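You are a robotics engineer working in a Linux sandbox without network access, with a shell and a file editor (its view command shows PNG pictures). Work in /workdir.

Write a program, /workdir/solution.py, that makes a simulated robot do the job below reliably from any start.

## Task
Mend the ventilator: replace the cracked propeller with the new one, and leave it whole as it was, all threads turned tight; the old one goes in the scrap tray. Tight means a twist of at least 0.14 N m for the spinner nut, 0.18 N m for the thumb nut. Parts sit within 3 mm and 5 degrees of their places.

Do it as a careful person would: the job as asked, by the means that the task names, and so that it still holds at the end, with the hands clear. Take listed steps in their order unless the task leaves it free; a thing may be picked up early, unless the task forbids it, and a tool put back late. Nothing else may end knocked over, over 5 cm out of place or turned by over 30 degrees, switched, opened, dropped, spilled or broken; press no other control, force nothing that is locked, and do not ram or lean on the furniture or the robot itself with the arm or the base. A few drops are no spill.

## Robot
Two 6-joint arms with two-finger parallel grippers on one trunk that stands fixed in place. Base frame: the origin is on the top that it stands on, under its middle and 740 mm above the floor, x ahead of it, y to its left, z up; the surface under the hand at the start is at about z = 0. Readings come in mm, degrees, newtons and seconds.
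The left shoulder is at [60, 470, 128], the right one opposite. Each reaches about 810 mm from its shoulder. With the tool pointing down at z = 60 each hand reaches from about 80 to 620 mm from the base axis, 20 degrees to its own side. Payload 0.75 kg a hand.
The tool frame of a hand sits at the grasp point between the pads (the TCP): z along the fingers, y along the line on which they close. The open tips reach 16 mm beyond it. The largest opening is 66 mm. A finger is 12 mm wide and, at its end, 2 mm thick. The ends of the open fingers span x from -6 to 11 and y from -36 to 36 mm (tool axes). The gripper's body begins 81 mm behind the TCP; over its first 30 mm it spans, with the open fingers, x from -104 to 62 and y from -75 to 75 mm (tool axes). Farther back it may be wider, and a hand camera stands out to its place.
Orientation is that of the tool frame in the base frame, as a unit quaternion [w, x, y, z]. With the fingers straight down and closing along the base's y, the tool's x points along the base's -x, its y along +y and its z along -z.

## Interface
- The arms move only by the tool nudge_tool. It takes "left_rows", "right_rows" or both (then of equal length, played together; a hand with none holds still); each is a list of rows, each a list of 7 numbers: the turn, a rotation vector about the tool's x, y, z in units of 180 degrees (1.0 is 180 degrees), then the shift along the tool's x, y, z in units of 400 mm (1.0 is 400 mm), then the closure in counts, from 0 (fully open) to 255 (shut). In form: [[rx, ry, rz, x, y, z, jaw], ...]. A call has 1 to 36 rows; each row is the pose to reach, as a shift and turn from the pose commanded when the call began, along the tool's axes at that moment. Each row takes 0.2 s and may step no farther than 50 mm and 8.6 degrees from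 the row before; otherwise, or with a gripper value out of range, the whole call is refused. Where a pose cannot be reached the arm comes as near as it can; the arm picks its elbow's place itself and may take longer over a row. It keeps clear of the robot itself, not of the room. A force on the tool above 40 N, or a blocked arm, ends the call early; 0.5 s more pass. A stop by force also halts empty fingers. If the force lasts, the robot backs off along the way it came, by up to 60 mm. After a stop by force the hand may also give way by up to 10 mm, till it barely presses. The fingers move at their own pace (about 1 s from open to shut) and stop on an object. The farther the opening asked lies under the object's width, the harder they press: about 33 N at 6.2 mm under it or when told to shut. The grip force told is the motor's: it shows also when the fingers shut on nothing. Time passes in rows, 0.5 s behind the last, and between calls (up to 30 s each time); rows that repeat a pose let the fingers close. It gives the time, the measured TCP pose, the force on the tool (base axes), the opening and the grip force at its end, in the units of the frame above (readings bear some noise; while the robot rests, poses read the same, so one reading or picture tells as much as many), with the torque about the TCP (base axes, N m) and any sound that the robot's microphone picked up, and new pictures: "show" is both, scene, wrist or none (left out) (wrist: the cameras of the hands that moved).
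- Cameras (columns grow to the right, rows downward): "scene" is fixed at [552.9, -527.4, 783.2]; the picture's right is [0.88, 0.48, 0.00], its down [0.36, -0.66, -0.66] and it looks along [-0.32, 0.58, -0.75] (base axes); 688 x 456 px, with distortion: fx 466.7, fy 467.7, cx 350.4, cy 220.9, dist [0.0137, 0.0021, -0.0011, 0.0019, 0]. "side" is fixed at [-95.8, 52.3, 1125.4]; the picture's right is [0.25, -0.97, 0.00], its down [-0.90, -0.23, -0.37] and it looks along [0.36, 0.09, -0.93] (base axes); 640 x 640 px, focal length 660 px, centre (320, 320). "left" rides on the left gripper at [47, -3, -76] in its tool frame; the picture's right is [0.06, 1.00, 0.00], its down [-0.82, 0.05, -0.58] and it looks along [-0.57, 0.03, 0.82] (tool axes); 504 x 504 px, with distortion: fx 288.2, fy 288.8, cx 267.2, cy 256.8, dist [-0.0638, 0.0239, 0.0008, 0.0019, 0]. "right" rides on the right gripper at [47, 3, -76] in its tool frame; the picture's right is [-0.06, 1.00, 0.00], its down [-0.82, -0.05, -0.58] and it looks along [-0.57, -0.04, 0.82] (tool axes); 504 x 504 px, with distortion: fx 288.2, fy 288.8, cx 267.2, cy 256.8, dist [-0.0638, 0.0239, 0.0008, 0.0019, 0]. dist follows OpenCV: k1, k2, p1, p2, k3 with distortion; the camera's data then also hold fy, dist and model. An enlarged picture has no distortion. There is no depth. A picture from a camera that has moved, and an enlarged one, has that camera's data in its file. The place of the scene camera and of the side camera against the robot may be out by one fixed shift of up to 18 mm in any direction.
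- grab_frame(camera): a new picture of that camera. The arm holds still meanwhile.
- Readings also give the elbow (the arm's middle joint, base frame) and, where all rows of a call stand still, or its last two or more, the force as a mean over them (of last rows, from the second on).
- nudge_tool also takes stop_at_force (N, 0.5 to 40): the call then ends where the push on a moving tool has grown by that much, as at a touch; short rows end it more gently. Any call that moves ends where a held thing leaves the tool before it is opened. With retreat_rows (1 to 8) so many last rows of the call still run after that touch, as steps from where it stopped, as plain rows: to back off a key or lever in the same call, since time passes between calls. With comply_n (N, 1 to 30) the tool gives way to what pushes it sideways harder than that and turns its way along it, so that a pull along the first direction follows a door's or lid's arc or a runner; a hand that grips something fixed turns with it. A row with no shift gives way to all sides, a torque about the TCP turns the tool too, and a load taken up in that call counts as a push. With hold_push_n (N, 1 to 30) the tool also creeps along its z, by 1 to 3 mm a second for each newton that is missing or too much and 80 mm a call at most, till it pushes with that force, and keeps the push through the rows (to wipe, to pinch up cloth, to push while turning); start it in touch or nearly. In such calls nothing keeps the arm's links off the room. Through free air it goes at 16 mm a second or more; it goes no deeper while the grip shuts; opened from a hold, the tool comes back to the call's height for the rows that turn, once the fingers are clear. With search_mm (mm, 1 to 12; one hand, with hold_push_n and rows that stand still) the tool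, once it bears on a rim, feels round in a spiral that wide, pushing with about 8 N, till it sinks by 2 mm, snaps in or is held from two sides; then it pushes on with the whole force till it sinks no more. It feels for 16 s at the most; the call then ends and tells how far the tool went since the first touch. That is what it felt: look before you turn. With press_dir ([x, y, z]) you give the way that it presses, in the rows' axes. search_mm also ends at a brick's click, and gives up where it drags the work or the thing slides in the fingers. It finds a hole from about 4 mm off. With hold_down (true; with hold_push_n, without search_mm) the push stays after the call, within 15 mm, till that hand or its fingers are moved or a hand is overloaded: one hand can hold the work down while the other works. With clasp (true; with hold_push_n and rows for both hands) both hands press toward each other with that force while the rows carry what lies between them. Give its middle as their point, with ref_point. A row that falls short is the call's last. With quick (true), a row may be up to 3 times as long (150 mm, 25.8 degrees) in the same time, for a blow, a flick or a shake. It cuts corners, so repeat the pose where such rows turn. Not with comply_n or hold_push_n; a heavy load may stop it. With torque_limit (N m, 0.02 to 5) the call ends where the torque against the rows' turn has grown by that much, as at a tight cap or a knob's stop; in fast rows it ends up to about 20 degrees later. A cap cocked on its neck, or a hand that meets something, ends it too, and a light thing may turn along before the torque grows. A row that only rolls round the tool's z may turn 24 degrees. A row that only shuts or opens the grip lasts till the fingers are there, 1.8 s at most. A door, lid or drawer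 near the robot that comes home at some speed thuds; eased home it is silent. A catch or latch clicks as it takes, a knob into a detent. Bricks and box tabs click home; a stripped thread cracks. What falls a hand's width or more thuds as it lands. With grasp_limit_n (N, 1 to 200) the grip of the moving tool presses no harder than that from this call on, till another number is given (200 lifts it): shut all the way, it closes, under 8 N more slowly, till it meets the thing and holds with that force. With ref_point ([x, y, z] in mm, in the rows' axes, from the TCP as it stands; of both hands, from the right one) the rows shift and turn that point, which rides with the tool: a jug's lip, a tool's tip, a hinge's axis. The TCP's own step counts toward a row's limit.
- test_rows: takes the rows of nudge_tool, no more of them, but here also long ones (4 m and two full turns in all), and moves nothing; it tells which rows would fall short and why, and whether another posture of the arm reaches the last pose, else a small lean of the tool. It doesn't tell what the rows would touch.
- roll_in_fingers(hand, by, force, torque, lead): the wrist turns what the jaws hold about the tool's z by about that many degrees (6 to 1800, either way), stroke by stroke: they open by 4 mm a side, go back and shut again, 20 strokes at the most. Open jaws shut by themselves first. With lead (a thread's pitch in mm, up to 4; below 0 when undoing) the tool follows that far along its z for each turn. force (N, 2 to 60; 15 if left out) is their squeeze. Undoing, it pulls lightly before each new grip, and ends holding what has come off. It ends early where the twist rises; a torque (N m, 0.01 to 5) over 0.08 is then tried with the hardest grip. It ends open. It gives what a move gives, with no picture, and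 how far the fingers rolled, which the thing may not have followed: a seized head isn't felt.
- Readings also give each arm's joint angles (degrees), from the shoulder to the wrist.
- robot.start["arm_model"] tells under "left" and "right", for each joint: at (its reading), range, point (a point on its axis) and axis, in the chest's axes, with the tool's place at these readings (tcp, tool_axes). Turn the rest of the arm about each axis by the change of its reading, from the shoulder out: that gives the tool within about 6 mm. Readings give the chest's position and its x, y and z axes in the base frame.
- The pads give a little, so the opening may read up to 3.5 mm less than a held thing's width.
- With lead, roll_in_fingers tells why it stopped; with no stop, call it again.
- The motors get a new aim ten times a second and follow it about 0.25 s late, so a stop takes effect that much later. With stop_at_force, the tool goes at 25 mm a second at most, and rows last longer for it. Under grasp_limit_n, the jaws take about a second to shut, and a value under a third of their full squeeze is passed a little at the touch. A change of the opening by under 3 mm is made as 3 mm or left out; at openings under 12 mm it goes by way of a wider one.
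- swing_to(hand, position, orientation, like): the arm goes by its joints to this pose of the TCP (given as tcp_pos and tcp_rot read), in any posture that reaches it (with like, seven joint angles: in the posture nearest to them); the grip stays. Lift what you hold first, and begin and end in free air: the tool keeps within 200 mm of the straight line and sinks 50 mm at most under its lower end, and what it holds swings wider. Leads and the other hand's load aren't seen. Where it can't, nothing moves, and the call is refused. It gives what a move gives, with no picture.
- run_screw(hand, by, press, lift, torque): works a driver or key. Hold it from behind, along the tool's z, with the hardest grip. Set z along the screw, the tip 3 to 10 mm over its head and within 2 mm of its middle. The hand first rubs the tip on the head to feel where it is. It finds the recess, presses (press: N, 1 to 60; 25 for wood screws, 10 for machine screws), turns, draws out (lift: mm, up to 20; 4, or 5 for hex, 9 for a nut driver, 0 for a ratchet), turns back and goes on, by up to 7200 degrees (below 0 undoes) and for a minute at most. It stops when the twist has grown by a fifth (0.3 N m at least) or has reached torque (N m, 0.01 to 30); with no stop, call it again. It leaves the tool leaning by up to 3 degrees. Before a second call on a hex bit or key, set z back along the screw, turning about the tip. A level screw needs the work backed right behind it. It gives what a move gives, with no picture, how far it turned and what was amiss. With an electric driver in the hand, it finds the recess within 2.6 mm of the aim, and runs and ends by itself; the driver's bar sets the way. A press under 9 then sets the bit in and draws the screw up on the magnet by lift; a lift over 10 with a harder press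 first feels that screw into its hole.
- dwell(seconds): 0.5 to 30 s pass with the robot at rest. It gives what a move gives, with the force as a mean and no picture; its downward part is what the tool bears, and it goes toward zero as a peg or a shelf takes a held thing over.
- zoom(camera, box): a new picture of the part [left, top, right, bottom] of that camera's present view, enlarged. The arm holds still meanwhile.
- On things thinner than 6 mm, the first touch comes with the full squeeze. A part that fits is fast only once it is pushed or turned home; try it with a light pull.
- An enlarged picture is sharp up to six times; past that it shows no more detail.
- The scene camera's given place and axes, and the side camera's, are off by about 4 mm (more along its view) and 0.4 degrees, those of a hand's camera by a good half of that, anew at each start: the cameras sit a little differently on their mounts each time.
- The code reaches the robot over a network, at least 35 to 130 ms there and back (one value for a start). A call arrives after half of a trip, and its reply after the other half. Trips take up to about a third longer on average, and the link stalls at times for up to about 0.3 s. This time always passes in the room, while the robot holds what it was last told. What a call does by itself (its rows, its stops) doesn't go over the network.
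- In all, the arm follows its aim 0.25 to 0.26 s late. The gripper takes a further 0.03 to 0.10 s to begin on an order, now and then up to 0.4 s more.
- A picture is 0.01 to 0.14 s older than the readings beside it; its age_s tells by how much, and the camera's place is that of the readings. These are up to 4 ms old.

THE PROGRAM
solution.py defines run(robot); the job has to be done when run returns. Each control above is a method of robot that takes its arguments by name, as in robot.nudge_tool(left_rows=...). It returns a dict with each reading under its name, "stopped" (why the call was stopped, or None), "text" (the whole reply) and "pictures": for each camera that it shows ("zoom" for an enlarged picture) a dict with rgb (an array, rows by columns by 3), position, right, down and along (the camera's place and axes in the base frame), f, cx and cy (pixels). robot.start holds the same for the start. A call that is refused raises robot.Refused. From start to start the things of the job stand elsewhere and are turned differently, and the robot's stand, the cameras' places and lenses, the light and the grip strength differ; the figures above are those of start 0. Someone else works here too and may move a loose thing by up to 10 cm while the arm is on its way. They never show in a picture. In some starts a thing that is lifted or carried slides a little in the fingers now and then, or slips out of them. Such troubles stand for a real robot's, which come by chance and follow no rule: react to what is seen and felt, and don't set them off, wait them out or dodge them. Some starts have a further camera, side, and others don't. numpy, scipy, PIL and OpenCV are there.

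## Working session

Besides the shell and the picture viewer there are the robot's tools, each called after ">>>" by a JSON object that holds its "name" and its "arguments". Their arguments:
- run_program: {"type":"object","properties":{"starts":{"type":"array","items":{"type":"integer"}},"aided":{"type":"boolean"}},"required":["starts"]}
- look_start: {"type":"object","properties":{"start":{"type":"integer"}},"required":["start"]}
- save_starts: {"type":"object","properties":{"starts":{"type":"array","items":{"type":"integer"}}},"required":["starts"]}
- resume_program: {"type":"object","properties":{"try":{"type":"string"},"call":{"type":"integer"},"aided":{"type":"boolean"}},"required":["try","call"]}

Start 0 reads:
clock: 0.0
left_tcp_pos: [262.6, 123.7, 313.8]
left_tcp_rot: [-0.003, 0.001, 1.0, 0.004]
left_force: [-0.3, 0.0, 0.0]
left_moment: [0.0, -0.02, 0.0]
left_width: 66.0
left_grip_force: 0.2
left_joint angles: [59.7, 12.4, 0.0, 57.1, 0.0, 111.1, 59.5]
left_elbow: [122.1, 364.0, 407.9]
right_tcp_pos: [277.5, -86.6, 275.3]
right_tcp_rot: [-0.002, -0.001, 1.0, -0.004]
right_force: [0.2, 0.2, 0.0]
right_moment: [0.0, 0.0, -0.04]
right_width: 66.0
right_grip_force: 0.0
right_joint angles: [60.5, 19.1, 0.0, 54.8, -0.1, 106.7, 60.3]
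right_elbow: [136.1, -336.1, 391.9]
chest position: [-0.0, 0.2, 128.0]
chest axes: [[1.0, 0.0, 0.0], [0.0, 1.0, 0.0], [0.0, 0.0, 1.0]]
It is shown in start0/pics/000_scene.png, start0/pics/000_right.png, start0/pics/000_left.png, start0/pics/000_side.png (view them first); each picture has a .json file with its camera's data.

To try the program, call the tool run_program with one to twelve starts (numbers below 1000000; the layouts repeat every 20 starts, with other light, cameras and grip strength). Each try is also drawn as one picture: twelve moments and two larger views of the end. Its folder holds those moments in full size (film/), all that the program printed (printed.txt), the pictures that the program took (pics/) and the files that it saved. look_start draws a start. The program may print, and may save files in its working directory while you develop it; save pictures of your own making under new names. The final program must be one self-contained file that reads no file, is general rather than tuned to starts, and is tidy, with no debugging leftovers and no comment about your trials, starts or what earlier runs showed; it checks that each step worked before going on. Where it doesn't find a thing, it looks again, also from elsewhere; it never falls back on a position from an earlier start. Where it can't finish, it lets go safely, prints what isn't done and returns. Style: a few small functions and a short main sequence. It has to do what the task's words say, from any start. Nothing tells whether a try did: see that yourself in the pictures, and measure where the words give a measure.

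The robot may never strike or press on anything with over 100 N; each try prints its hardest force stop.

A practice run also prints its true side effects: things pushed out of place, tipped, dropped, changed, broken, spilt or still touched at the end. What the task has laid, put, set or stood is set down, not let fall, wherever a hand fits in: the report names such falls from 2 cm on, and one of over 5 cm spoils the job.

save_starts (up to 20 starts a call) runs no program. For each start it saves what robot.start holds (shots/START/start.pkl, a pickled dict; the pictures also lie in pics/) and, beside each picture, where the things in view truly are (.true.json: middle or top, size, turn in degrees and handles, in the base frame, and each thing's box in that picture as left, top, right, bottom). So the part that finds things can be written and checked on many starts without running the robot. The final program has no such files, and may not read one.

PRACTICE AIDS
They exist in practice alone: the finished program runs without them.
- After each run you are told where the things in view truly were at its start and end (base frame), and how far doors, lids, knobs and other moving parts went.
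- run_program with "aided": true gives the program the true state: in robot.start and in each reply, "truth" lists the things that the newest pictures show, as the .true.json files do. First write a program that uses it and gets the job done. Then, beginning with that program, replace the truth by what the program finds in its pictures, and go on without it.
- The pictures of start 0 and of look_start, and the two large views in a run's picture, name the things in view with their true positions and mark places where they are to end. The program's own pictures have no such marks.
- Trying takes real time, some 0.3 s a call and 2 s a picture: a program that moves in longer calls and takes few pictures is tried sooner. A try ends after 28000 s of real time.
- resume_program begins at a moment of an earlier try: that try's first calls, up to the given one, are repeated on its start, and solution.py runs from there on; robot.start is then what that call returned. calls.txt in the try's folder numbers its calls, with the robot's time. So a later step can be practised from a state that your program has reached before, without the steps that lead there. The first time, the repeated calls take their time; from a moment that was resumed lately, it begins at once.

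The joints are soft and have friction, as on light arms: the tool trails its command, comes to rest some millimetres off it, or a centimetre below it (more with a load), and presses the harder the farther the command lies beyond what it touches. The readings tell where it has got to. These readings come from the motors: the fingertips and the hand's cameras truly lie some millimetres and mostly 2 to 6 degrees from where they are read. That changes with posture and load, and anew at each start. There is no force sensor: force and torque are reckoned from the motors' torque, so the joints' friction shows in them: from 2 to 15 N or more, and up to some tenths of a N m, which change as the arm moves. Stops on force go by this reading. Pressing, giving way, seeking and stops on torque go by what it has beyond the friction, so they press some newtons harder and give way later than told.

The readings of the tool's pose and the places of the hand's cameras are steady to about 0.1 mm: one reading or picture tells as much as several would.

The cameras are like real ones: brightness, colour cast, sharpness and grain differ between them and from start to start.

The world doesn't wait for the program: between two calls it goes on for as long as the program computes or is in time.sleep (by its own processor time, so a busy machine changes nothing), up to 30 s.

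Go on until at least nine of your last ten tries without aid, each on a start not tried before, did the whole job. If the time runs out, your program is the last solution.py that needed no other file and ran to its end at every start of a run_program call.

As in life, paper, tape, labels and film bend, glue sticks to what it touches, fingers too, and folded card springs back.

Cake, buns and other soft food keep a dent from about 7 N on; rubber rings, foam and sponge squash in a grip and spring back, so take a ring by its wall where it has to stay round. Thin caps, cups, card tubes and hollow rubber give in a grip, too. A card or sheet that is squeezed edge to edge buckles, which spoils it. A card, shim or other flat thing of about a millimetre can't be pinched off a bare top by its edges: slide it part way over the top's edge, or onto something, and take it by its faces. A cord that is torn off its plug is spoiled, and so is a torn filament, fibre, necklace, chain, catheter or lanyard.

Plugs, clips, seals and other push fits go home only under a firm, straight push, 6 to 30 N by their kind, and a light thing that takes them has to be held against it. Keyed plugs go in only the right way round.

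```bash
cd /workdir; ls -laR . | head -50; cat start0/pics/*.json; nproc; free -g; python3 -V
```

```text
.:
total 16
drwxr-xr-x  4 agent agent 4096 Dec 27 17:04 .
drwxr-xr-x 22 root  root  4096 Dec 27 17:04 ..
drwxr-xr-x  2 agent agent 4096 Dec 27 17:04 pics
drwxr-xr-x  3 agent agent 4096 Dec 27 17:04 start0

./pics:
total 8
drwxr-xr-x 2 agent agent 4096 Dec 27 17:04 .
drwxr-xr-x 4 agent agent 4096 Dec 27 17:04 ..

./start0:
total 12
drwxr-xr-x 3 agent agent 4096 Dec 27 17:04 .
drwxr-xr-x 4 agent agent 4096 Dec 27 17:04 ..
drwxr-xr-x 2 agent agent 4096 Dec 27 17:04 pics

./start0/pics:
total 1596
drwxr-xr-x 2 agent agent   4096 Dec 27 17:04 .
drwxr-xr-x 3 agent agent   4096 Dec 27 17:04 ..
-rw-r--r-- 1 agent agent    272 Jan  1  1970 000_left.json
-rw-r--r-- 1 agent agent 291781 Jan  1  1970 000_left.png
-rw-r--r-- 1 agent agent    275 Jan  1  1970 000_right.json
-rw-r--r-- 1 agent agent 254116 Jan  1  1970 000_right.png
-rw-r--r-- 1 agent agent    272 Jan  1  1970 000_scene.json
-rw-r--r-- 1 agent agent 455727 Jan  1  1970 000_scene.png
-rw-r--r-- 1 agent agent    193 Jan  1  1970 000_side.json
-rw-r--r-- 1 agent agent 596306 Jan  1  1970 000_side.png
{"position": [216.6, 120.8, 389.5], "right": [-0.0579, 0.9983, 0.0097], "down": [0.8198, 0.042, 0.5711], "along": [0.5698, 0.0411, -0.8208], "f": 288.2, "cx": 267.2, "cy": 256.8, "fy": 288.8, "dist": [-0.0638, 0.0239, 0.0008, 0.0019, 0], "model": "radial", "age_s": 0.049}{"position": [230.6, -82.7, 351.6], "right": [0.0575, 0.9983, -0.0093], "down": [0.8187, -0.0417, 0.5728], "along": [0.5714, -0.0406, -0.8196], "f": 288.2, "cx": 267.2, "cy": 256.8, "fy": 288.8, "dist": [-0.0638, 0.0239, 0.0008, 0.0019, 0], "model": "radial", "age_s": 0.026}{"position": [552.9, -527.4, 783.2], "right": [0.8772, 0.4802, 0.0], "down": [0.3599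, -0.6574, -0.662], "along": [-0.3179, 0.5807, -0.7495], "f": 466.7, "cx": 350.4, "cy": 220.9, "fy": 467.7, "dist": [0.0137, 0.0021, -0.0011, 0.0019, 0], "model": "radial", "age_s": 0.037}{"position": [-95.8, 52.3, 1125.4], "right": [0.2473, -0.9689, 0.0], "down": [-0.8996, -0.2296, -0.3715], "along": [0.36, 0.0919, -0.9284], "f": 659.7, "cx": 320.0, "cy": 320.0, "age_s": 0.046}2
               total        used        free      shared  buff/cache   available
Mem:               3           0           3           0           0           3
Swap:              0           0           0
Python 3.13.15
```

View /workdir/start0/pics/000_scene.png

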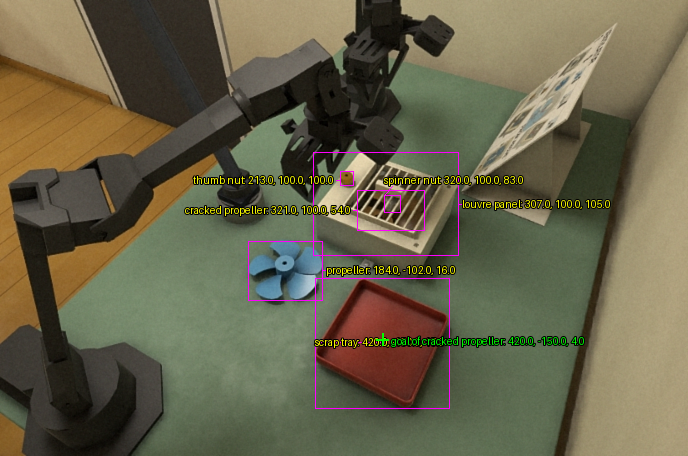

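View /workdir/start0/pics/000_right.png

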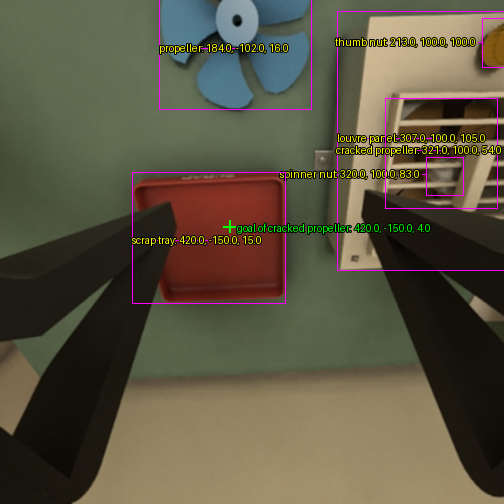

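View /workdir/start0/pics/000_left.png

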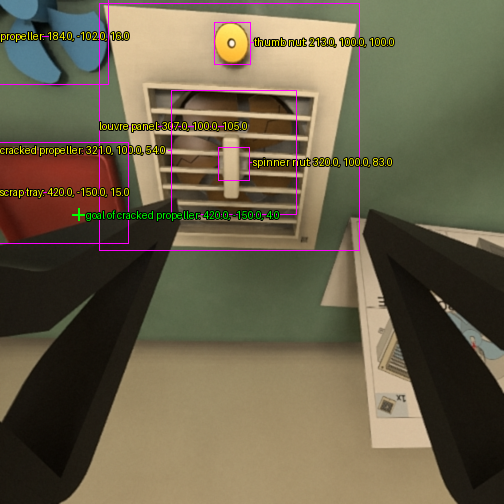

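View /workdir/start0/pics/000_side.png

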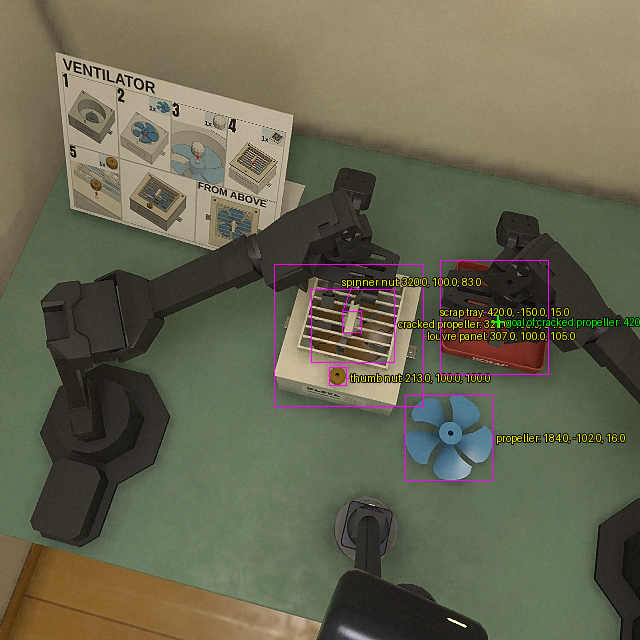

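>>> {"name": "save_starts", "arguments": {"starts": [0,1,2,3,4,5,6,7,8,9,10,11,12,13,14,15,16,17,18,19]}}

```text
shots/0: start.pkl, pics/000_scene.true.json, pics/000_right.true.json, pics/000_left.true.json, pics/000_side.true.json
shots/1: start.pkl, pics/000_scene.true.json, pics/000_right.true.json, pics/000_left.true.json, pics/000_side.true.json
shots/2: start.pkl, pics/000_scene.true.json, pics/000_right.true.json, pics/000_left.true.json, pics/000_side.true.json
shots/3: start.pkl, pics/000_scene.true.json, pics/000_right.true.json, pics/000_left.true.json, pics/000_side.true.json
shots/4: start.pkl, pics/000_scene.true.json, pics/000_right.true.json, pics/000_left.true.json, pics/000_side.true.json
shots/5: start.pkl, pics/000_scene.true.json, pics/000_right.true.json, pics/000_left.true.json, pics/000_side.true.json
shots/6: start.pkl, pics/000_scene.true.json, pics/000_right.true.json, pics/000_left.true.json, pics/000_side.true.json
shots/7: start.pkl, pics/000_scene.true.json, pics/000_right.true.json, pics/000_left.true.json, pics/000_side.true.json
shots/8: start.pkl, pics/000_scene.true.json, pics/000_right.true.json, pics/000_left.true.json, pics/000_side.true.json
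shots/9: start.pkl, pics/000_scene.true.json, pics/000_right.true.json, pics/000_left.true.json, pics/000_side.true.json
shots/10: start.pkl, pics/000_scene.true.json, pics/000_right.true.json, pics/000_left.true.json, pics/000_side.true.json
shots/11: start.pkl, pics/000_scene.true.json, pics/000_right.true.json, pics/000_left.true.json, pics/000_side.true.json
shots/12: start.pkl, pics/000_scene.true.json, pics/000_right.true.json, pics/000_left.true.json, pics/000_side.true.json
shots/13: start.pkl, pics/000_scene.true.json, pics/000_right.true.json, pics/000_left.true.json, pics/000_side.true.json
shots/14: start.pkl, pics/000_scene.true.json, pics/000_right.true.json, pics/000_left.true.json, pics/000_side.true.json
shots/15: start.pkl, pics/000_scene.true.json, pics/000_right.true.json, pics/000_left.true.json, pics/000_side.true.json
shots/16: start.pkl, pics/000_scene.true.json, pics/000_right.true.json, pics/000_left.true.json, pics/000_side.true.json
shots/17: start.pkl, pics/000_scene.true.json, pics/000_right.true.json, pics/000_left.true.json, pics/000_side.true.json
shots/18: start.pkl, pics/000_scene.true.json, pics/000_right.true.json, pics/000_left.true.json, pics/000_side.true.json
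shots/19: start.pkl, pics/000_scene.true.json, pics/000_right.true.json, pics/000_left.true.json, pics/000_side.true.json
```

```bash
cd /workdir; ls -R shots/0 shots/5; for c in scene left; do cat shots/0/pics/000_$c.true.json; echo; done; python3 -c "
import pickle
d=pickle.load(open('shots/0/start.pkl','rb'))
for k,v in d.items():
    if k=='pictures':
        for c,p in v.items(): print(c,{a:(b if a!='rgb' else b.shape) for a,b in p.items()})
    else: print(k,':',v)
"; pip list 2>/dev/null
```

```text
shots/0:
pics
start.pkl

shots/0/pics:
000_left.json
000_left.png
000_left.true.json
000_right.json
000_right.png
000_right.true.json
000_scene.json
000_scene.png
000_scene.true.json
000_side.json
000_side.png
000_side.true.json

shots/5:
pics
start.pkl

shots/5/pics:
000_left.json
000_left.png
000_left.true.json
000_right.json
000_right.png
000_right.true.json
000_scene.json
000_scene.png
000_scene.true.json
000_side.json
000_side.png
000_side.true.json
{"time_s": 0.0, "things": [{"name": "propeller", "centre": [184.0, -102.0, 16.0], "size": [145.0, 144.0, 32.0], "yaw": 41.0, "tilt": 0, "foot_top_z": [0.0, 32.0], "box": [248, 241, 322, 300]}, {"name": "louvre panel", "centre": [307.0, 100.0, 105.0], "size": [204.0, 229.0, 40.0], "yaw": -90.0, "tilt": 0, "foot_top_z": [85.0, 125.0], "box": [313, 152, 458, 255]}, {"name": "spinner nut", "centre": [320.0, 100.0, 83.0], "size": [32.0, 32.0, 25.0], "yaw": -90.0, "tilt": 0, "foot_top_z": [70.0, 95.0], "box": [384, 195, 400, 212]}, {"name": "thumb nut", "centre": [213.0, 100.0, 100.0], "size": [27.0, 26.0, 20.0], "yaw": -90.0, "tilt": 0, "foot_top_z": [90.0, 110.0], "box": [340, 171, 353, 185]}, {"name": "cracked propeller", "centre": [321.0, 100.0, 54.0], "size": [145.0, 144.0, 32.0], "yaw": -90.0, "tilt": 0, "foot_top_z":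 [38.0, 70.0], "box": [357, 190, 424, 230]}, {"name": "scrap tray", "top": [420.0, -150.0, 4.0], "size": [170.0, 170.0], "yaw": -90.0}, {"name": "scrap tray", "centre": [420.0, -150.0, 15.0], "size": [180.0, 180.0, 30.0], "yaw": -90.0, "tilt": 0, "foot_top_z": [0.0, 30.0], "box": [315, 278, 449, 408]}]}
{"time_s": 0.0, "things": [{"name": "propeller", "centre": [184.0, -102.0, 16.0], "size": [145.0, 144.0, 32.0], "yaw": 41.0, "tilt": 0, "foot_top_z": [0.0, 32.0], "box": [-2, -14, 108, 84]}, {"name": "louvre panel", "centre": [307.0, 100.0, 105.0], "size": [204.0, 229.0, 40.0], "yaw": -90.0, "tilt": 0, "foot_top_z": [85.0, 125.0], "box": [99, 3, 359, 250]}, {"name": "spinner nut", "centre": [320.0, 100.0, 83.0], "size": [32.0, 32.0, 25.0], "yaw": -90.0, "tilt": 0, "foot_top_z": [70.0, 95.0], "box": [218, 147, 249, 180]}, {"name": "thumb nut", "centre": [213.0, 100.0, 100.0], "size": [27.0, 26.0, 20.0], "yaw": -90.0, "tilt": 0, "foot_top_z": [90.0, 110.0], "box": [214, 22, 250, 64]}, {"name": "cracked propeller", "centre": [321.0, 100.0, 54.0], "size": [145.0, 144.0, 32.0], "yaw": -90.0, "tilt": 0, "foot_top_z": [38.0, 70.0], "box": [171, 90, 296, 214]}, {"name": "scrap tray", "top": [420.0, -150.0, 4.0], "size": [170.0, 170.0], "yaw": -90.0}, {"name": "scrap tray", "centre": [420.0, -150.0, 15.0], "size": [180.0, 180.0, 30.0], "yaw": -90.0, "tilt": 0, "foot_top_z": [0.0, 30.0], "box": [-2, 142, 128, 243]}]}
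stopped : None
text : clock: 0.0
left_tcp_pos: [262.6, 123.7, 313.8]
left_tcp_rot: [-0.003, 0.001, 1.0, 0.004]
left_force: [-0.3, 0.0, 0.0]
left_moment: [0.0, -0.02, 0.0]
left_width: 66.0
left_grip_force: 0.2
left_joint angles: [59.7, 12.4, 0.0, 57.1, 0.0, 111.1, 59.5]
left_elbow: [122.1, 364.0, 407.9]
right_tcp_pos: [277.5, -86.6, 275.3]
right_tcp_rot: [-0.002, -0.001, 1.0, -0.004]
right_force: [0.2, 0.2, 0.0]
right_moment: [0.0, 0.0, -0.04]
right_width: 66.0
right_grip_force: 0.0
right_joint angles: [60.5, 19.1, 0.0, 54.8, -0.1, 106.7, 60.3]
right_elbow: [136.1, -336.1, 391.9]
chest position: [-0.0, 0.2, 128.0]
chest axes: [[1.0, 0.0, 0.0], [0.0, 1.0, 0.0], [0.0, 0.0, 1.0]]
clock : 0.0
left_tcp_pos : [262.6, 123.7, 313.8]
left_tcp_rot : [-0.003, 0.001, 1.0, 0.004]
left_force : [-0.3, 0.0, 0.0]
left_moment : [0.0, -0.02, 0.0]
left_width : 66.0
left_grip_force : 0.2
left_joint angles : [59.7, 12.4, 0.0, 57.1, 0.0, 111.1, 59.5]
left_elbow : [122.1, 364.0, 407.9]
right_tcp_pos : [277.5, -86.6, 275.3]
right_tcp_rot : [-0.002, -0.001, 1.0, -0.004]
right_force : [0.2, 0.2, 0.0]
right_moment : [0.0, 0.0, -0.04]
right_width : 66.0
right_grip_force : 0.0
right_joint angles : [60.5, 19.1, 0.0, 54.8, -0.1, 106.7, 60.3]
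right_elbow : [136.1, -336.1, 391.9]
chest position : [-0.0, 0.2, 128.0]
chest axes : [[1.0, 0.0, 0.0], [0.0, 1.0, 0.0], [0.0, 0.0, 1.0]]
scene {'position': array([ 552.9, -527.4,  783.2]), 'right': array([0.8772, 0.4802, 0.    ]), 'down': array([ 0.3599, -0.6574, -0.662 ]), 'along': array([-0.3179,  0.5807, -0.7495]), 'f': 466.7, 'cx': 350.4, 'cy': 220.9, 'fy': 467.7, 'dist': array([ 0.0137,  0.0021, -0.0011,  0.0019,  0.    ]), 'model': 'radial', 'age_s': 0.037, 'rgb': (456, 688, 3)}
right {'position': array([230.6, -82.7, 351.6]), 'right': array([ 0.0575,  0.9983, -0.0093]), 'down': array([ 0.8187, -0.0417,  0.5728]), 'along': array([ 0.5714, -0.0406, -0.8196]), 'f': 288.2, 'cx': 267.2, 'cy': 256.8, 'fy': 288.8, 'dist': array([-0.0638,  0.0239,  0.0008,  0.0019,  0.    ]), 'model': 'radial', 'age_s': 0.026, 'rgb': (504, 504, 3)}
left {'position': array([216.6, 120.8, 389.5]), 'right': array([-0.0579,  0.9983,  0.0097]), 'down': array([0.8198, 0.042 , 0.5711]), 'along': array([ 0.5698,  0.0411, -0.8208]), 'f': 288.2, 'cx': 267.2, 'cy': 256.8, 'fy': 288.8, 'dist': array([-0.0638,  0.0239,  0.0008,  0.0019,  0.    ]), 'model': 'radial', 'age_s': 0.049, 'rgb': (504, 504, 3)}
side {'position': array([ -95.8,   52.3, 1125.4]), 'right': array([ 0.2473, -0.9689,  0.    ]), 'down': array([-0.8996, -0.2296, -0.3715]), 'along': array([ 0.36  ,  0.0919, -0.9284]), 'f': 659.7, 'cx': 320.0, 'cy': 320.0, 'age_s': 0.046, 'rgb': (640, 640, 3)}
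arm_model : {'left': {'at': [59.69, 12.4, 0.0, 57.08, 0.03, 111.15, 59.52], 'range': [[-175.0, 175.0], [-104.0, 70.0], [0.0, 0.0], [2.0, 178.0], [-175.0, 175.0], [-105.0, 126.0], [-175.0, 175.0]], 'point': [[60.0, 470.0, -48.0], [60.0, 470.0, 0.0], [60.0, 470.0, 0.0], [121.9, 364.2, 280.2], [216.4, 202.5, 350.4], [263.7, 121.6, 385.4], [263.1, 122.6, 280.7]], 'axis': [[0.0, 0.0, -1.0], [0.8633, 0.5047, 0.0], [0.0, 0.0, 0.0], [0.8633, 0.5047, 0.0], [-0.4727, 0.8085, -0.3506], [0.8634, 0.5046, -0.0005], [0.0059, -0.0092, 0.9999]], 'slides': [False, False, False, False, False, False, False], 'tcp': [262.6, 123.5, 185.7], 'tool_axes': [[-1.0, 0.0023, 0.0051], [0.0023, 1.0, 0.0091], [-0.0051, 0.0091, -0.9999]]}, 'right': {'at': [60.46, 19.12, 0.0, 54.79, -0.07, 106.68, 60.31], 'range': [[-175.0, 175.0], [-104.0, 70.0], [0.0, 0.0], [2.0, 178.0], [-175.0, 175.0], [-105.0, 126.0], [-175.0, 175.0]], 'point': [[60.0, -470.0, -48.0], [60.0, -470.0, 0.0], [60.0, -470.0, 0.0], [136.2, -335.6, 264.0], [230.9, -168.4, 319.4], [278.3, -84.8, 347.1], [277.8, -85.8, 242.4]], 'axis': [[0.0, 0.0, 1.0], [-0.87, 0.493, 0.0], [0.0, 0.0, 0.0], [-0.87, 0.493, 0.0], [0.4737, 0.836, 0.2771], [-0.8699, 0.4932, -0.0011], [-0.0042, -0.0096, -0.9999]], 'slides': [False, False, False, False, False, False, False], 'tcp': [277.5, -86.7, 147.4], 'tool_axes': [[-1.0, -0.0016, 0.0034], [-0.0016, 1.0, -0.0095], [-0.0034, -0.0096, -0.9999]]}}
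```

```bash
cd /workdir; python3 -c "
import numpy, scipy, cv2, PIL
print(numpy.__version__, scipy.__version__, cv2.__version__, PIL.__version__)
import pickle, json, glob
import numpy as np
for s in range(20):
    d=pickle.load(open(f'shots/{s}/start.pkl','rb'))
    th={}
    for f in glob.glob(f'shots/{s}/pics/*.true.json'):
        for t in json.load(open(f))['things']:
            if 'centre' in t: th[t['name']]=t
    print(s, list(d['pictures']), d['left_tcp_pos'], d['right_tcp_pos'], d['chest position'], d['pictures']['scene']['position'], d['arm_model']['left']['point'][1])
    for n,t in sorted(th.items()): print('    ',n,t['centre'],t['size'],t['yaw'],t['foot_top_z'])
"
python3 -c "
import cv2, numpy as np
ims=[cv2.resize(cv2.imread(f'/workdir/shots/{s}/pics/000_scene.png'),(688,456)) for s in range(20)]
for k in range(4):
    a=ims[k*6:k*6+6]
    while len(a)<6: a.append(a[0]*0)
    cv2.imwrite(f'/tmp/m{k}.png',np.vstack([np.hstack(a[i*2:i*2+2]) for i in range(3)]))
"
```

```text
2.3.5 1.16.1 4.12.0 12.3.0
0 ['scene', 'right', 'left', 'side'] [262.6, 123.7, 313.8] [277.5, -86.6, 275.3] [-0.0, 0.2, 128.0] [ 552.9 -527.4  783.2] [60.0, 470.0, 0.0]
     cracked propeller [321.0, 100.0, 54.0] [145.0, 144.0, 32.0] -90.0 [38.0, 70.0]
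     louvre panel [307.0, 100.0, 105.0] [204.0, 229.0, 40.0] -90.0 [85.0, 125.0]
     propeller [184.0, -102.0, 16.0] [145.0, 144.0, 32.0] 41.0 [0.0, 32.0]
     scrap tray [420.0, -150.0, 15.0] [180.0, 180.0, 30.0] -90.0 [0.0, 30.0]
     spinner nut [320.0, 100.0, 83.0] [32.0, 32.0, 25.0] -90.0 [70.0, 95.0]
     thumb nut [213.0, 100.0, 100.0] [27.0, 26.0, 20.0] -90.0 [90.0, 110.0]
1 ['scene', 'right', 'left', 'side'] [324.3, 142.9, 275.9] [285.0, -57.0, 274.1] [0.2, 0.1, 127.9] [-168.9 -332.9  951.5] [60.0, 470.0, 0.0]
     cracked propeller [421.0, 100.0, 54.0] [145.0, 144.0, 32.0] -90.0 [38.0, 70.0]
     louvre panel [407.0, 100.0, 105.0] [204.0, 229.0, 40.0] -90.0 [85.0, 125.0]
     propeller [175.0, -70.0, 16.0] [145.0, 144.0, 32.0] 162.0 [0.0, 32.0]
     scrap tray [520.0, -150.0, 15.0] [180.0, 180.0, 30.0] -90.0 [0.0, 30.0]
     spinner nut [420.0, 100.0, 83.0] [32.0, 32.0, 25.0] -90.0 [70.0, 95.0]
     thumb nut [313.0, 100.0, 100.0] [27.0, 26.0, 20.0] -90.0 [90.0, 110.0]
2 ['scene', 'right', 'left', 'side'] [294.5, 197.9, 296.3] [278.6, -81.2, 274.5] [0.1, 0.1, 128.0] [-356.1 -515.5 1186.2] [60.0, 470.0, 0.0]
     cracked propeller [371.0, 100.0, 54.0] [145.0, 144.0, 32.0] -90.0 [38.0, 70.0]
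     louvre panel [357.0, 100.0, 105.0] [204.0, 229.0, 40.0] -90.0 [85.0, 125.0]
     propeller [174.0, -109.0, 16.0] [145.0, 144.0, 32.0] 121.0 [0.0, 32.0]
     scrap tray [470.0, -150.0, 15.0] [180.0, 180.0, 30.0] -90.0 [0.0, 30.0]
     spinner nut [370.0, 100.0, 83.0] [32.0, 32.0, 25.0] -90.0 [70.0, 95.0]
     thumb nut [263.0, 100.0, 100.0] [27.0, 26.0, 20.0] -90.0 [90.0, 110.0]
3 ['scene', 'right', 'left', 'side'] [296.1, 194.9, 276.2] [327.4, -135.8, 274.3] [0.0, 0.0, 128.1] [-177.7 -512.2 1251.2] [60.0, 470.0, 0.0]
     cracked propeller [371.0, 100.0, 54.0] [145.0, 144.0, 32.0] -90.0 [38.0, 70.0]
     fan leaflet [634.0, 333.0, 133.0] [420.0, 193.0, 265.0] -92.0 [0.0, 265.0]
     louvre panel [357.0, 100.0, 105.0] [204.0, 229.0, 40.0] -90.0 [85.0, 125.0]
     propeller [181.0, -140.0, 16.0] [145.0, 144.0, 32.0] 112.0 [0.0, 32.0]
     scrap tray [470.0, -150.0, 15.0] [180.0, 180.0, 30.0] -90.0 [0.0, 30.0]
     spinner nut [370.0, 100.0, 83.0] [32.0, 32.0, 25.0] -90.0 [70.0, 95.0]
     thumb nut [263.0, 100.0, 100.0] [27.0, 26.0, 20.0] -90.0 [90.0, 110.0]
4 ['scene', 'right', 'left', 'side'] [283.5, 62.5, 274.4] [305.0, -180.1, 311.1] [0.1, -0.1, 128.0] [-426.3 -435.8 1253.5] [60.0, 470.0, 0.0]
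     cracked propeller [221.0, 50.0, 54.0] [145.0, 144.0, 32.0] -90.0 [38.0, 70.0]
     fan leaflet [456.0, 418.0, 133.0] [420.0, 193.0, 265.0] -106.0 [0.0, 265.0]
     louvre panel [207.0, 50.0, 105.0] [204.0, 229.0, 40.0] -90.0 [85.0, 125.0]
     propeller [121.0, -186.0, 16.0] [145.0, 144.0, 32.0] -105.0 [0.0, 32.0]
     scrap tray [320.0, -200.0, 15.0] [180.0, 180.0, 30.0] -90.0 [0.0, 30.0]
     spinner nut [220.0, 50.0, 83.0] [32.0, 32.0, 25.0] -90.0 [70.0, 95.0]
     thumb nut [113.0, 50.0, 100.0] [27.0, 26.0, 20.0] -90.0 [90.0, 110.0]
5 ['scene', 'right', 'left', 'side'] [277.7, 83.2, 275.2] [303.6, -182.7, 276.5] [0.1, 0.1, 128.0] [-686.9 -478.1 1064.1] [60.0, 470.0, 0.0]
     cracked propeller [271.0, 50.0, 54.0] [145.0, 144.0, 32.0] -90.0 [38.0, 70.0]
     fan leaflet [484.0, 399.0, 133.0] [420.0, 193.0, 265.0] -104.0 [0.0, 265.0]
     louvre panel [257.0, 50.0, 105.0] [204.0, 229.0, 40.0] -90.0 [85.0, 125.0]
     propeller [71.0, -181.0, 16.0] [145.0, 144.0, 32.0] 35.0 [0.0, 32.0]
     scrap tray [370.0, -200.0, 15.0] [180.0, 180.0, 30.0] -90.0 [0.0, 30.0]
     spinner nut [270.0, 50.0, 83.0] [32.0, 32.0, 25.0] -90.0 [70.0, 95.0]
     thumb nut [163.0, 50.0, 100.0] [27.0, 26.0, 20.0] -90.0 [90.0, 110.0]
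6 ['scene', 'right', 'left', 'side'] [306.5, 178.4, 275.8] [277.8, -83.0, 275.3] [-0.1, 0.0, 128.0] [ -82.7 -443.9  902.2] [60.0, 470.0, 0.0]
     cracked propeller [271.0, 100.0, 54.0] [145.0, 144.0, 32.0] -90.0 [38.0, 70.0]
     fan leaflet [439.0, 457.0, 133.0] [420.0, 193.0, 265.0] -77.0 [0.0, 265.0]
     louvre panel [257.0, 100.0, 105.0] [204.0, 229.0, 40.0] -90.0 [85.0, 125.0]
     propeller [125.0, -180.0, 16.0] [145.0, 144.0, 32.0] -140.0 [0.0, 32.0]
     scrap tray [370.0, -150.0, 15.0] [180.0, 180.0, 30.0] -90.0 [0.0, 30.0]
     spinner nut [270.0, 100.0, 83.0] [32.0, 32.0, 25.0] -90.0 [70.0, 95.0]
     thumb nut [163.0, 100.0, 100.0] [27.0, 26.0, 20.0] -90.0 [90.0, 110.0]
7 ['scene', 'right', 'left', 'side'] [305.8, 179.3, 275.8] [281.3, -71.8, 274.5] [-0.1, 0.2, 127.8] [-159.6  138.  1103.7] [60.0, 470.0, 0.0]
     cracked propeller [371.0, 100.0, 54.0] [145.0, 144.0, 32.0] -90.0 [38.0, 70.0]
     fan leaflet [589.0, 447.0, 133.0] [420.0, 193.0, 265.0] -80.0 [0.0, 265.0]
     louvre panel [357.0, 100.0, 105.0] [204.0, 229.0, 40.0] -90.0 [85.0, 125.0]
     propeller [161.0, -123.0, 16.0] [145.0, 144.0, 32.0] -151.0 [0.0, 32.0]
     scrap tray [470.0, -150.0, 15.0] [180.0, 180.0, 30.0] -90.0 [0.0, 30.0]
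     spinner nut [370.0, 100.0, 83.0] [32.0, 32.0, 25.0] -90.0 [70.0, 95.0]
     thumb nut [263.0, 100.0, 100.0] [27.0, 26.0, 20.0] -90.0 [90.0, 110.0]
8 ['scene', 'right', 'left', 'side'] [256.9, 134.5, 298.9] [326.7, -136.4, 274.7] [-0.1, -0.1, 128.0] [ 98.6 596.  932.2] [60.0, 470.0, 0.0]
     cracked propeller [421.0, 50.0, 54.0] [145.0, 144.0, 32.0] -90.0 [38.0, 70.0]
     louvre panel [407.0, 50.0, 105.0] [204.0, 229.0, 40.0] -90.0 [85.0, 125.0]
     propeller [207.0, -90.0, 16.0] [145.0, 144.0, 32.0] 56.0 [0.0, 32.0]
     scrap tray [520.0, -200.0, 15.0] [180.0, 180.0, 30.0] -90.0 [0.0, 30.0]
     spinner nut [420.0, 50.0, 83.0] [32.0, 32.0, 25.0] -90.0 [70.0, 95.0]
     thumb nut [313.0, 50.0, 100.0] [27.0, 26.0, 20.0] -90.0 [90.0, 110.0]
9 ['scene', 'right', 'left', 'side'] [275.6, 90.1, 301.9] [314.2, -163.8, 275.3] [0.0, -0.0, 127.9] [-473.  -614.5 1102.2] [60.0, 470.0, 0.0]
     cracked propeller [221.0, 50.0, 54.0] [145.0, 144.0, 32.0] -90.0 [38.0, 70.0]
     fan leaflet [476.0, 256.0, 133.0] [420.0, 193.0, 265.0] -91.0 [0.0, 265.0]
     louvre panel [207.0, 50.0, 105.0] [204.0, 229.0, 40.0] -90.0 [85.0, 125.0]
     propeller [86.0, -179.0, 16.0] [145.0, 144.0, 32.0] -112.0 [0.0, 32.0]
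     scrap tray [320.0, -200.0, 15.0] [180.0, 180.0, 30.0] -90.0 [0.0, 30.0]
     spinner nut [220.0, 50.0, 83.0] [32.0, 32.0, 25.0] -90.0 [70.0, 95.0]
     thumb nut [113.0, 50.0, 100.0] [27.0, 26.0, 20.0] -90.0 [90.0, 110.0]
10 ['scene', 'right', 'left', 'side'] [313.6, 165.9, 275.8] [275.4, -91.3, 275.1] [-0.0, 0.0, 127.9] [-80.4  -1.6 638.1] [60.0, 470.0, 0.0]
     cracked propeller [421.0, 50.0, 54.0] [145.0, 144.0, 32.0] -90.0 [38.0, 70.0]
     louvre panel [407.0, 50.0, 105.0] [204.0, 229.0, 40.0] -90.0 [85.0, 125.0]
     propeller [174.0, -65.0, 16.0] [145.0, 144.0, 32.0] 84.0 [0.0, 32.0]
     scrap tray [520.0, -200.0, 15.0] [180.0, 180.0, 30.0] -90.0 [0.0, 30.0]
     spinner nut [420.0, 50.0, 83.0] [32.0, 32.0, 25.0] -90.0 [70.0, 95.0]
     thumb nut [313.0, 50.0, 100.0] [27.0, 26.0, 20.0] -90.0 [90.0, 110.0]
11 ['scene', 'right', 'left', 'side'] [322.1, 147.5, 275.2] [281.2, -71.9, 274.7] [0.0, -0.0, 127.9] [-233.3 -272.4  961.5] [60.0, 470.0, 0.0]
     cracked propeller [371.0, 100.0, 54.0] [145.0, 144.0, 32.0] -90.0 [38.0, 70.0]
     louvre panel [357.0, 100.0, 105.0] [204.0, 229.0, 40.0] -90.0 [85.0, 125.0]
     propeller [168.0, -111.0, 16.0] [145.0, 144.0, 32.0] -20.0 [0.0, 32.0]
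     scrap tray [470.0, -150.0, 15.0] [180.0, 180.0, 30.0] -90.0 [0.0, 30.0]
     spinner nut [370.0, 100.0, 83.0] [32.0, 32.0, 25.0] -90.0 [70.0, 95.0]
     thumb nut [263.0, 100.0, 100.0] [27.0, 26.0, 20.0] -90.0 [90.0, 110.0]
12 ['scene', 'right', 'left', 'side'] [316.4, 160.4, 275.1] [284.3, -58.6, 274.5] [-0.1, 0.1, 128.0] [121.5 666.1 934.9] [60.0, 470.0, 0.0]
     cracked propeller [421.0, 100.0, 54.0] [145.0, 144.0, 32.0] -90.0 [38.0, 70.0]
     fan leaflet [701.0, 286.0, 133.0] [420.0, 193.0, 265.0] -87.0 [0.0, 265.0]
     louvre panel [407.0, 100.0, 105.0] [204.0, 229.0, 40.0] -90.0 [85.0, 125.0]
     propeller [188.0, -45.0, 16.0] [145.0, 144.0, 32.0] -70.0 [0.0, 32.0]
     scrap tray [520.0, -150.0, 15.0] [180.0, 180.0, 30.0] -90.0 [0.0, 30.0]
     spinner nut [420.0, 100.0, 83.0] [32.0, 32.0, 25.0] -90.0 [70.0, 95.0]
     thumb nut [313.0, 100.0, 100.0] [27.0, 26.0, 20.0] -90.0 [90.0, 110.0]
13 ['scene', 'right', 'left', 'side'] [396.4, 470.8, 273.0] [366.3, -322.6, 276.6] [0.0, -0.1, 127.9] [-177.6 -419.9  954.1] [60.0, 470.0, 0.0]
     cracked propeller [321.0, 0.0, 54.0] [145.0, 144.0, 32.0] -90.0 [38.0, 70.0]
     fan leaflet [562.0, 349.0, 133.0] [420.0, 193.0, 265.0] -93.0 [0.0, 265.0]
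     louvre panel [307.0, 0.0, 105.0] [204.0, 229.0, 40.0] -90.0 [85.0, 125.0]
     propeller [156.0, -215.0, 16.0] [145.0, 144.0, 32.0] 114.0 [0.0, 32.0]
     scrap tray [420.0, -250.0, 15.0] [180.0, 180.0, 30.0] -90.0 [0.0, 30.0]
     spinner nut [320.0, 0.0, 83.0] [32.0, 32.0, 25.0] -90.0 [70.0, 95.0]
     thumb nut [213.0, 0.0, 100.0] [27.0, 26.0, 20.0] -90.0 [90.0, 110.0]
14 ['scene', 'right', 'left', 'side'] [319.2, 155.1, 275.1] [325.2, -140.0, 274.9] [-0.0, -0.1, 127.9] [ -72.5 -561.3 1214. ] [60.0, 470.0, 0.0]
     cracked propeller [371.0, 100.0, 54.0] [145.0, 144.0, 32.0] -90.0 [38.0, 70.0]
     fan leaflet [613.0, 349.0, 133.0] [420.0, 193.0, 265.0] -82.0 [0.0, 265.0]
     louvre panel [357.0, 100.0, 105.0] [204.0, 229.0, 40.0] -90.0 [85.0, 125.0]
     propeller [263.0, -132.0, 16.0] [145.0, 144.0, 32.0] -94.0 [0.0, 32.0]
     scrap tray [470.0, -150.0, 15.0] [180.0, 180.0, 30.0] -90.0 [0.0, 30.0]
     spinner nut [370.0, 100.0, 83.0] [32.0, 32.0, 25.0] -90.0 [70.0, 95.0]
     thumb nut [263.0, 100.0, 100.0] [27.0, 26.0, 20.0] -90.0 [90.0, 110.0]
15 ['scene', 'right', 'left', 'side'] [277.0, 87.5, 275.3] [258.9, -130.9, 303.4] [0.0, -0.3, 128.0] [-196.9 -324.3  982.9] [60.0, 470.0, 0.0]
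     cracked propeller [271.0, 50.0, 54.0] [145.0, 144.0, 32.0] -90.0 [38.0, 70.0]
     louvre panel [257.0, 50.0, 105.0] [204.0, 229.0, 40.0] -90.0 [85.0, 125.0]
     propeller [143.0, -168.0, 16.0] [145.0, 144.0, 32.0] -25.0 [0.0, 32.0]
     scrap tray [370.0, -200.0, 15.0] [180.0, 180.0, 30.0] -90.0 [0.0, 30.0]
     spinner nut [270.0, 50.0, 83.0] [32.0, 32.0, 25.0] -90.0 [70.0, 95.0]
     thumb nut [163.0, 50.0, 100.0] [27.0, 26.0, 20.0] -90.0 [90.0, 110.0]
16 ['scene', 'right', 'left', 'side'] [276.9, 88.1, 274.6] [319.5, -153.2, 275.3] [0.0, 0.1, 128.1] [-353.   589.4  852.5] [60.0, 470.0, 0.0]
     cracked propeller [421.0, 50.0, 54.0] [145.0, 144.0, 32.0] -90.0 [38.0, 70.0]
     louvre panel [407.0, 50.0, 105.0] [204.0, 229.0, 40.0] -90.0 [85.0, 125.0]
     propeller [171.0, -41.0, 16.0] [145.0, 144.0, 32.0] 64.0 [0.0, 32.0]
     scrap tray [520.0, -200.0, 15.0] [180.0, 180.0, 30.0] -90.0 [0.0, 30.0]
     spinner nut [420.0, 50.0, 83.0] [32.0, 32.0, 25.0] -90.0 [70.0, 95.0]
     thumb nut [313.0, 50.0, 100.0] [27.0, 26.0, 20.0] -90.0 [90.0, 110.0]
17 ['scene', 'right', 'left', 'side'] [319.2, 153.2, 275.4] [280.7, -73.9, 274.8] [0.0, 0.1, 127.8] [-443.2  585.  1193.7] [60.0, 470.0, 0.0]
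     cracked propeller [371.0, 100.0, 54.0] [145.0, 144.0, 32.0] -90.0 [38.0, 70.0]
     fan leaflet [627.0, 336.0, 133.0] [420.0, 193.0, 265.0] -80.0 [0.0, 265.0]
     louvre panel [357.0, 100.0, 105.0] [204.0, 229.0, 40.0] -90.0 [85.0, 125.0]
     propeller [170.0, -67.0, 16.0] [145.0, 144.0, 32.0] -140.0 [0.0, 32.0]
     scrap tray [470.0, -150.0, 15.0] [180.0, 180.0, 30.0] -90.0 [0.0, 30.0]
     spinner nut [370.0, 100.0, 83.0] [32.0, 32.0, 25.0] -90.0 [70.0, 95.0]
     thumb nut [263.0, 100.0, 100.0] [27.0, 26.0, 20.0] -90.0 [90.0, 110.0]
18 ['scene', 'right', 'left', 'side'] [285.2, 54.7, 274.5] [300.3, -187.5, 318.9] [-0.1, 0.1, 127.9] [-156.2  548.2  938.3] [60.0, 470.0, 0.0]
     cracked propeller [321.0, 0.0, 54.0] [145.0, 144.0, 32.0] -90.0 [38.0, 70.0]
     fan leaflet [536.0, 371.0, 133.0] [420.0, 193.0, 265.0] -72.0 [0.0, 265.0]
     louvre panel [307.0, 0.0, 105.0] [204.0, 229.0, 40.0] -90.0 [85.0, 125.0]
     propeller [174.0, -264.0, 16.0] [145.0, 144.0, 32.0] -163.0 [0.0, 32.0]
     scrap tray [420.0, -250.0, 15.0] [180.0, 180.0, 30.0] -90.0 [0.0, 30.0]
     spinner nut [320.0, 0.0, 83.0] [32.0, 32.0, 25.0] -90.0 [70.0, 95.0]
     thumb nut [213.0, 0.0, 100.0] [27.0, 26.0, 20.0] -90.0 [90.0, 110.0]
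19 ['scene', 'right', 'left', 'side'] [396.8, 469.5, 271.3] [374.2, -322.6, 275.9] [-0.1, -0.1, 127.9] [-308.6 -626.5 1240.3] [60.0, 470.0, 0.0]
     cracked propeller [271.0, 0.0, 54.0] [145.0, 144.0, 32.0] -90.0 [38.0, 70.0]
     fan leaflet [478.0, 345.0, 133.0] [420.0, 193.0, 265.0] -78.0 [0.0, 265.0]
     louvre panel [257.0, 0.0, 105.0] [204.0, 229.0, 40.0] -90.0 [85.0, 125.0]
     propeller [73.0, -250.0, 16.0] [145.0, 144.0, 32.0] 146.0 [0.0, 32.0]
     scrap tray [370.0, -250.0, 15.0] [180.0, 180.0, 30.0] -90.0 [0.0, 30.0]
     spinner nut [270.0, 0.0, 83.0] [32.0, 32.0, 25.0] -90.0 [70.0, 95.0]
     thumb nut [163.0, 0.0, 100.0] [27.0, 26.0, 20.0] -90.0 [90.0, 110.0]
```

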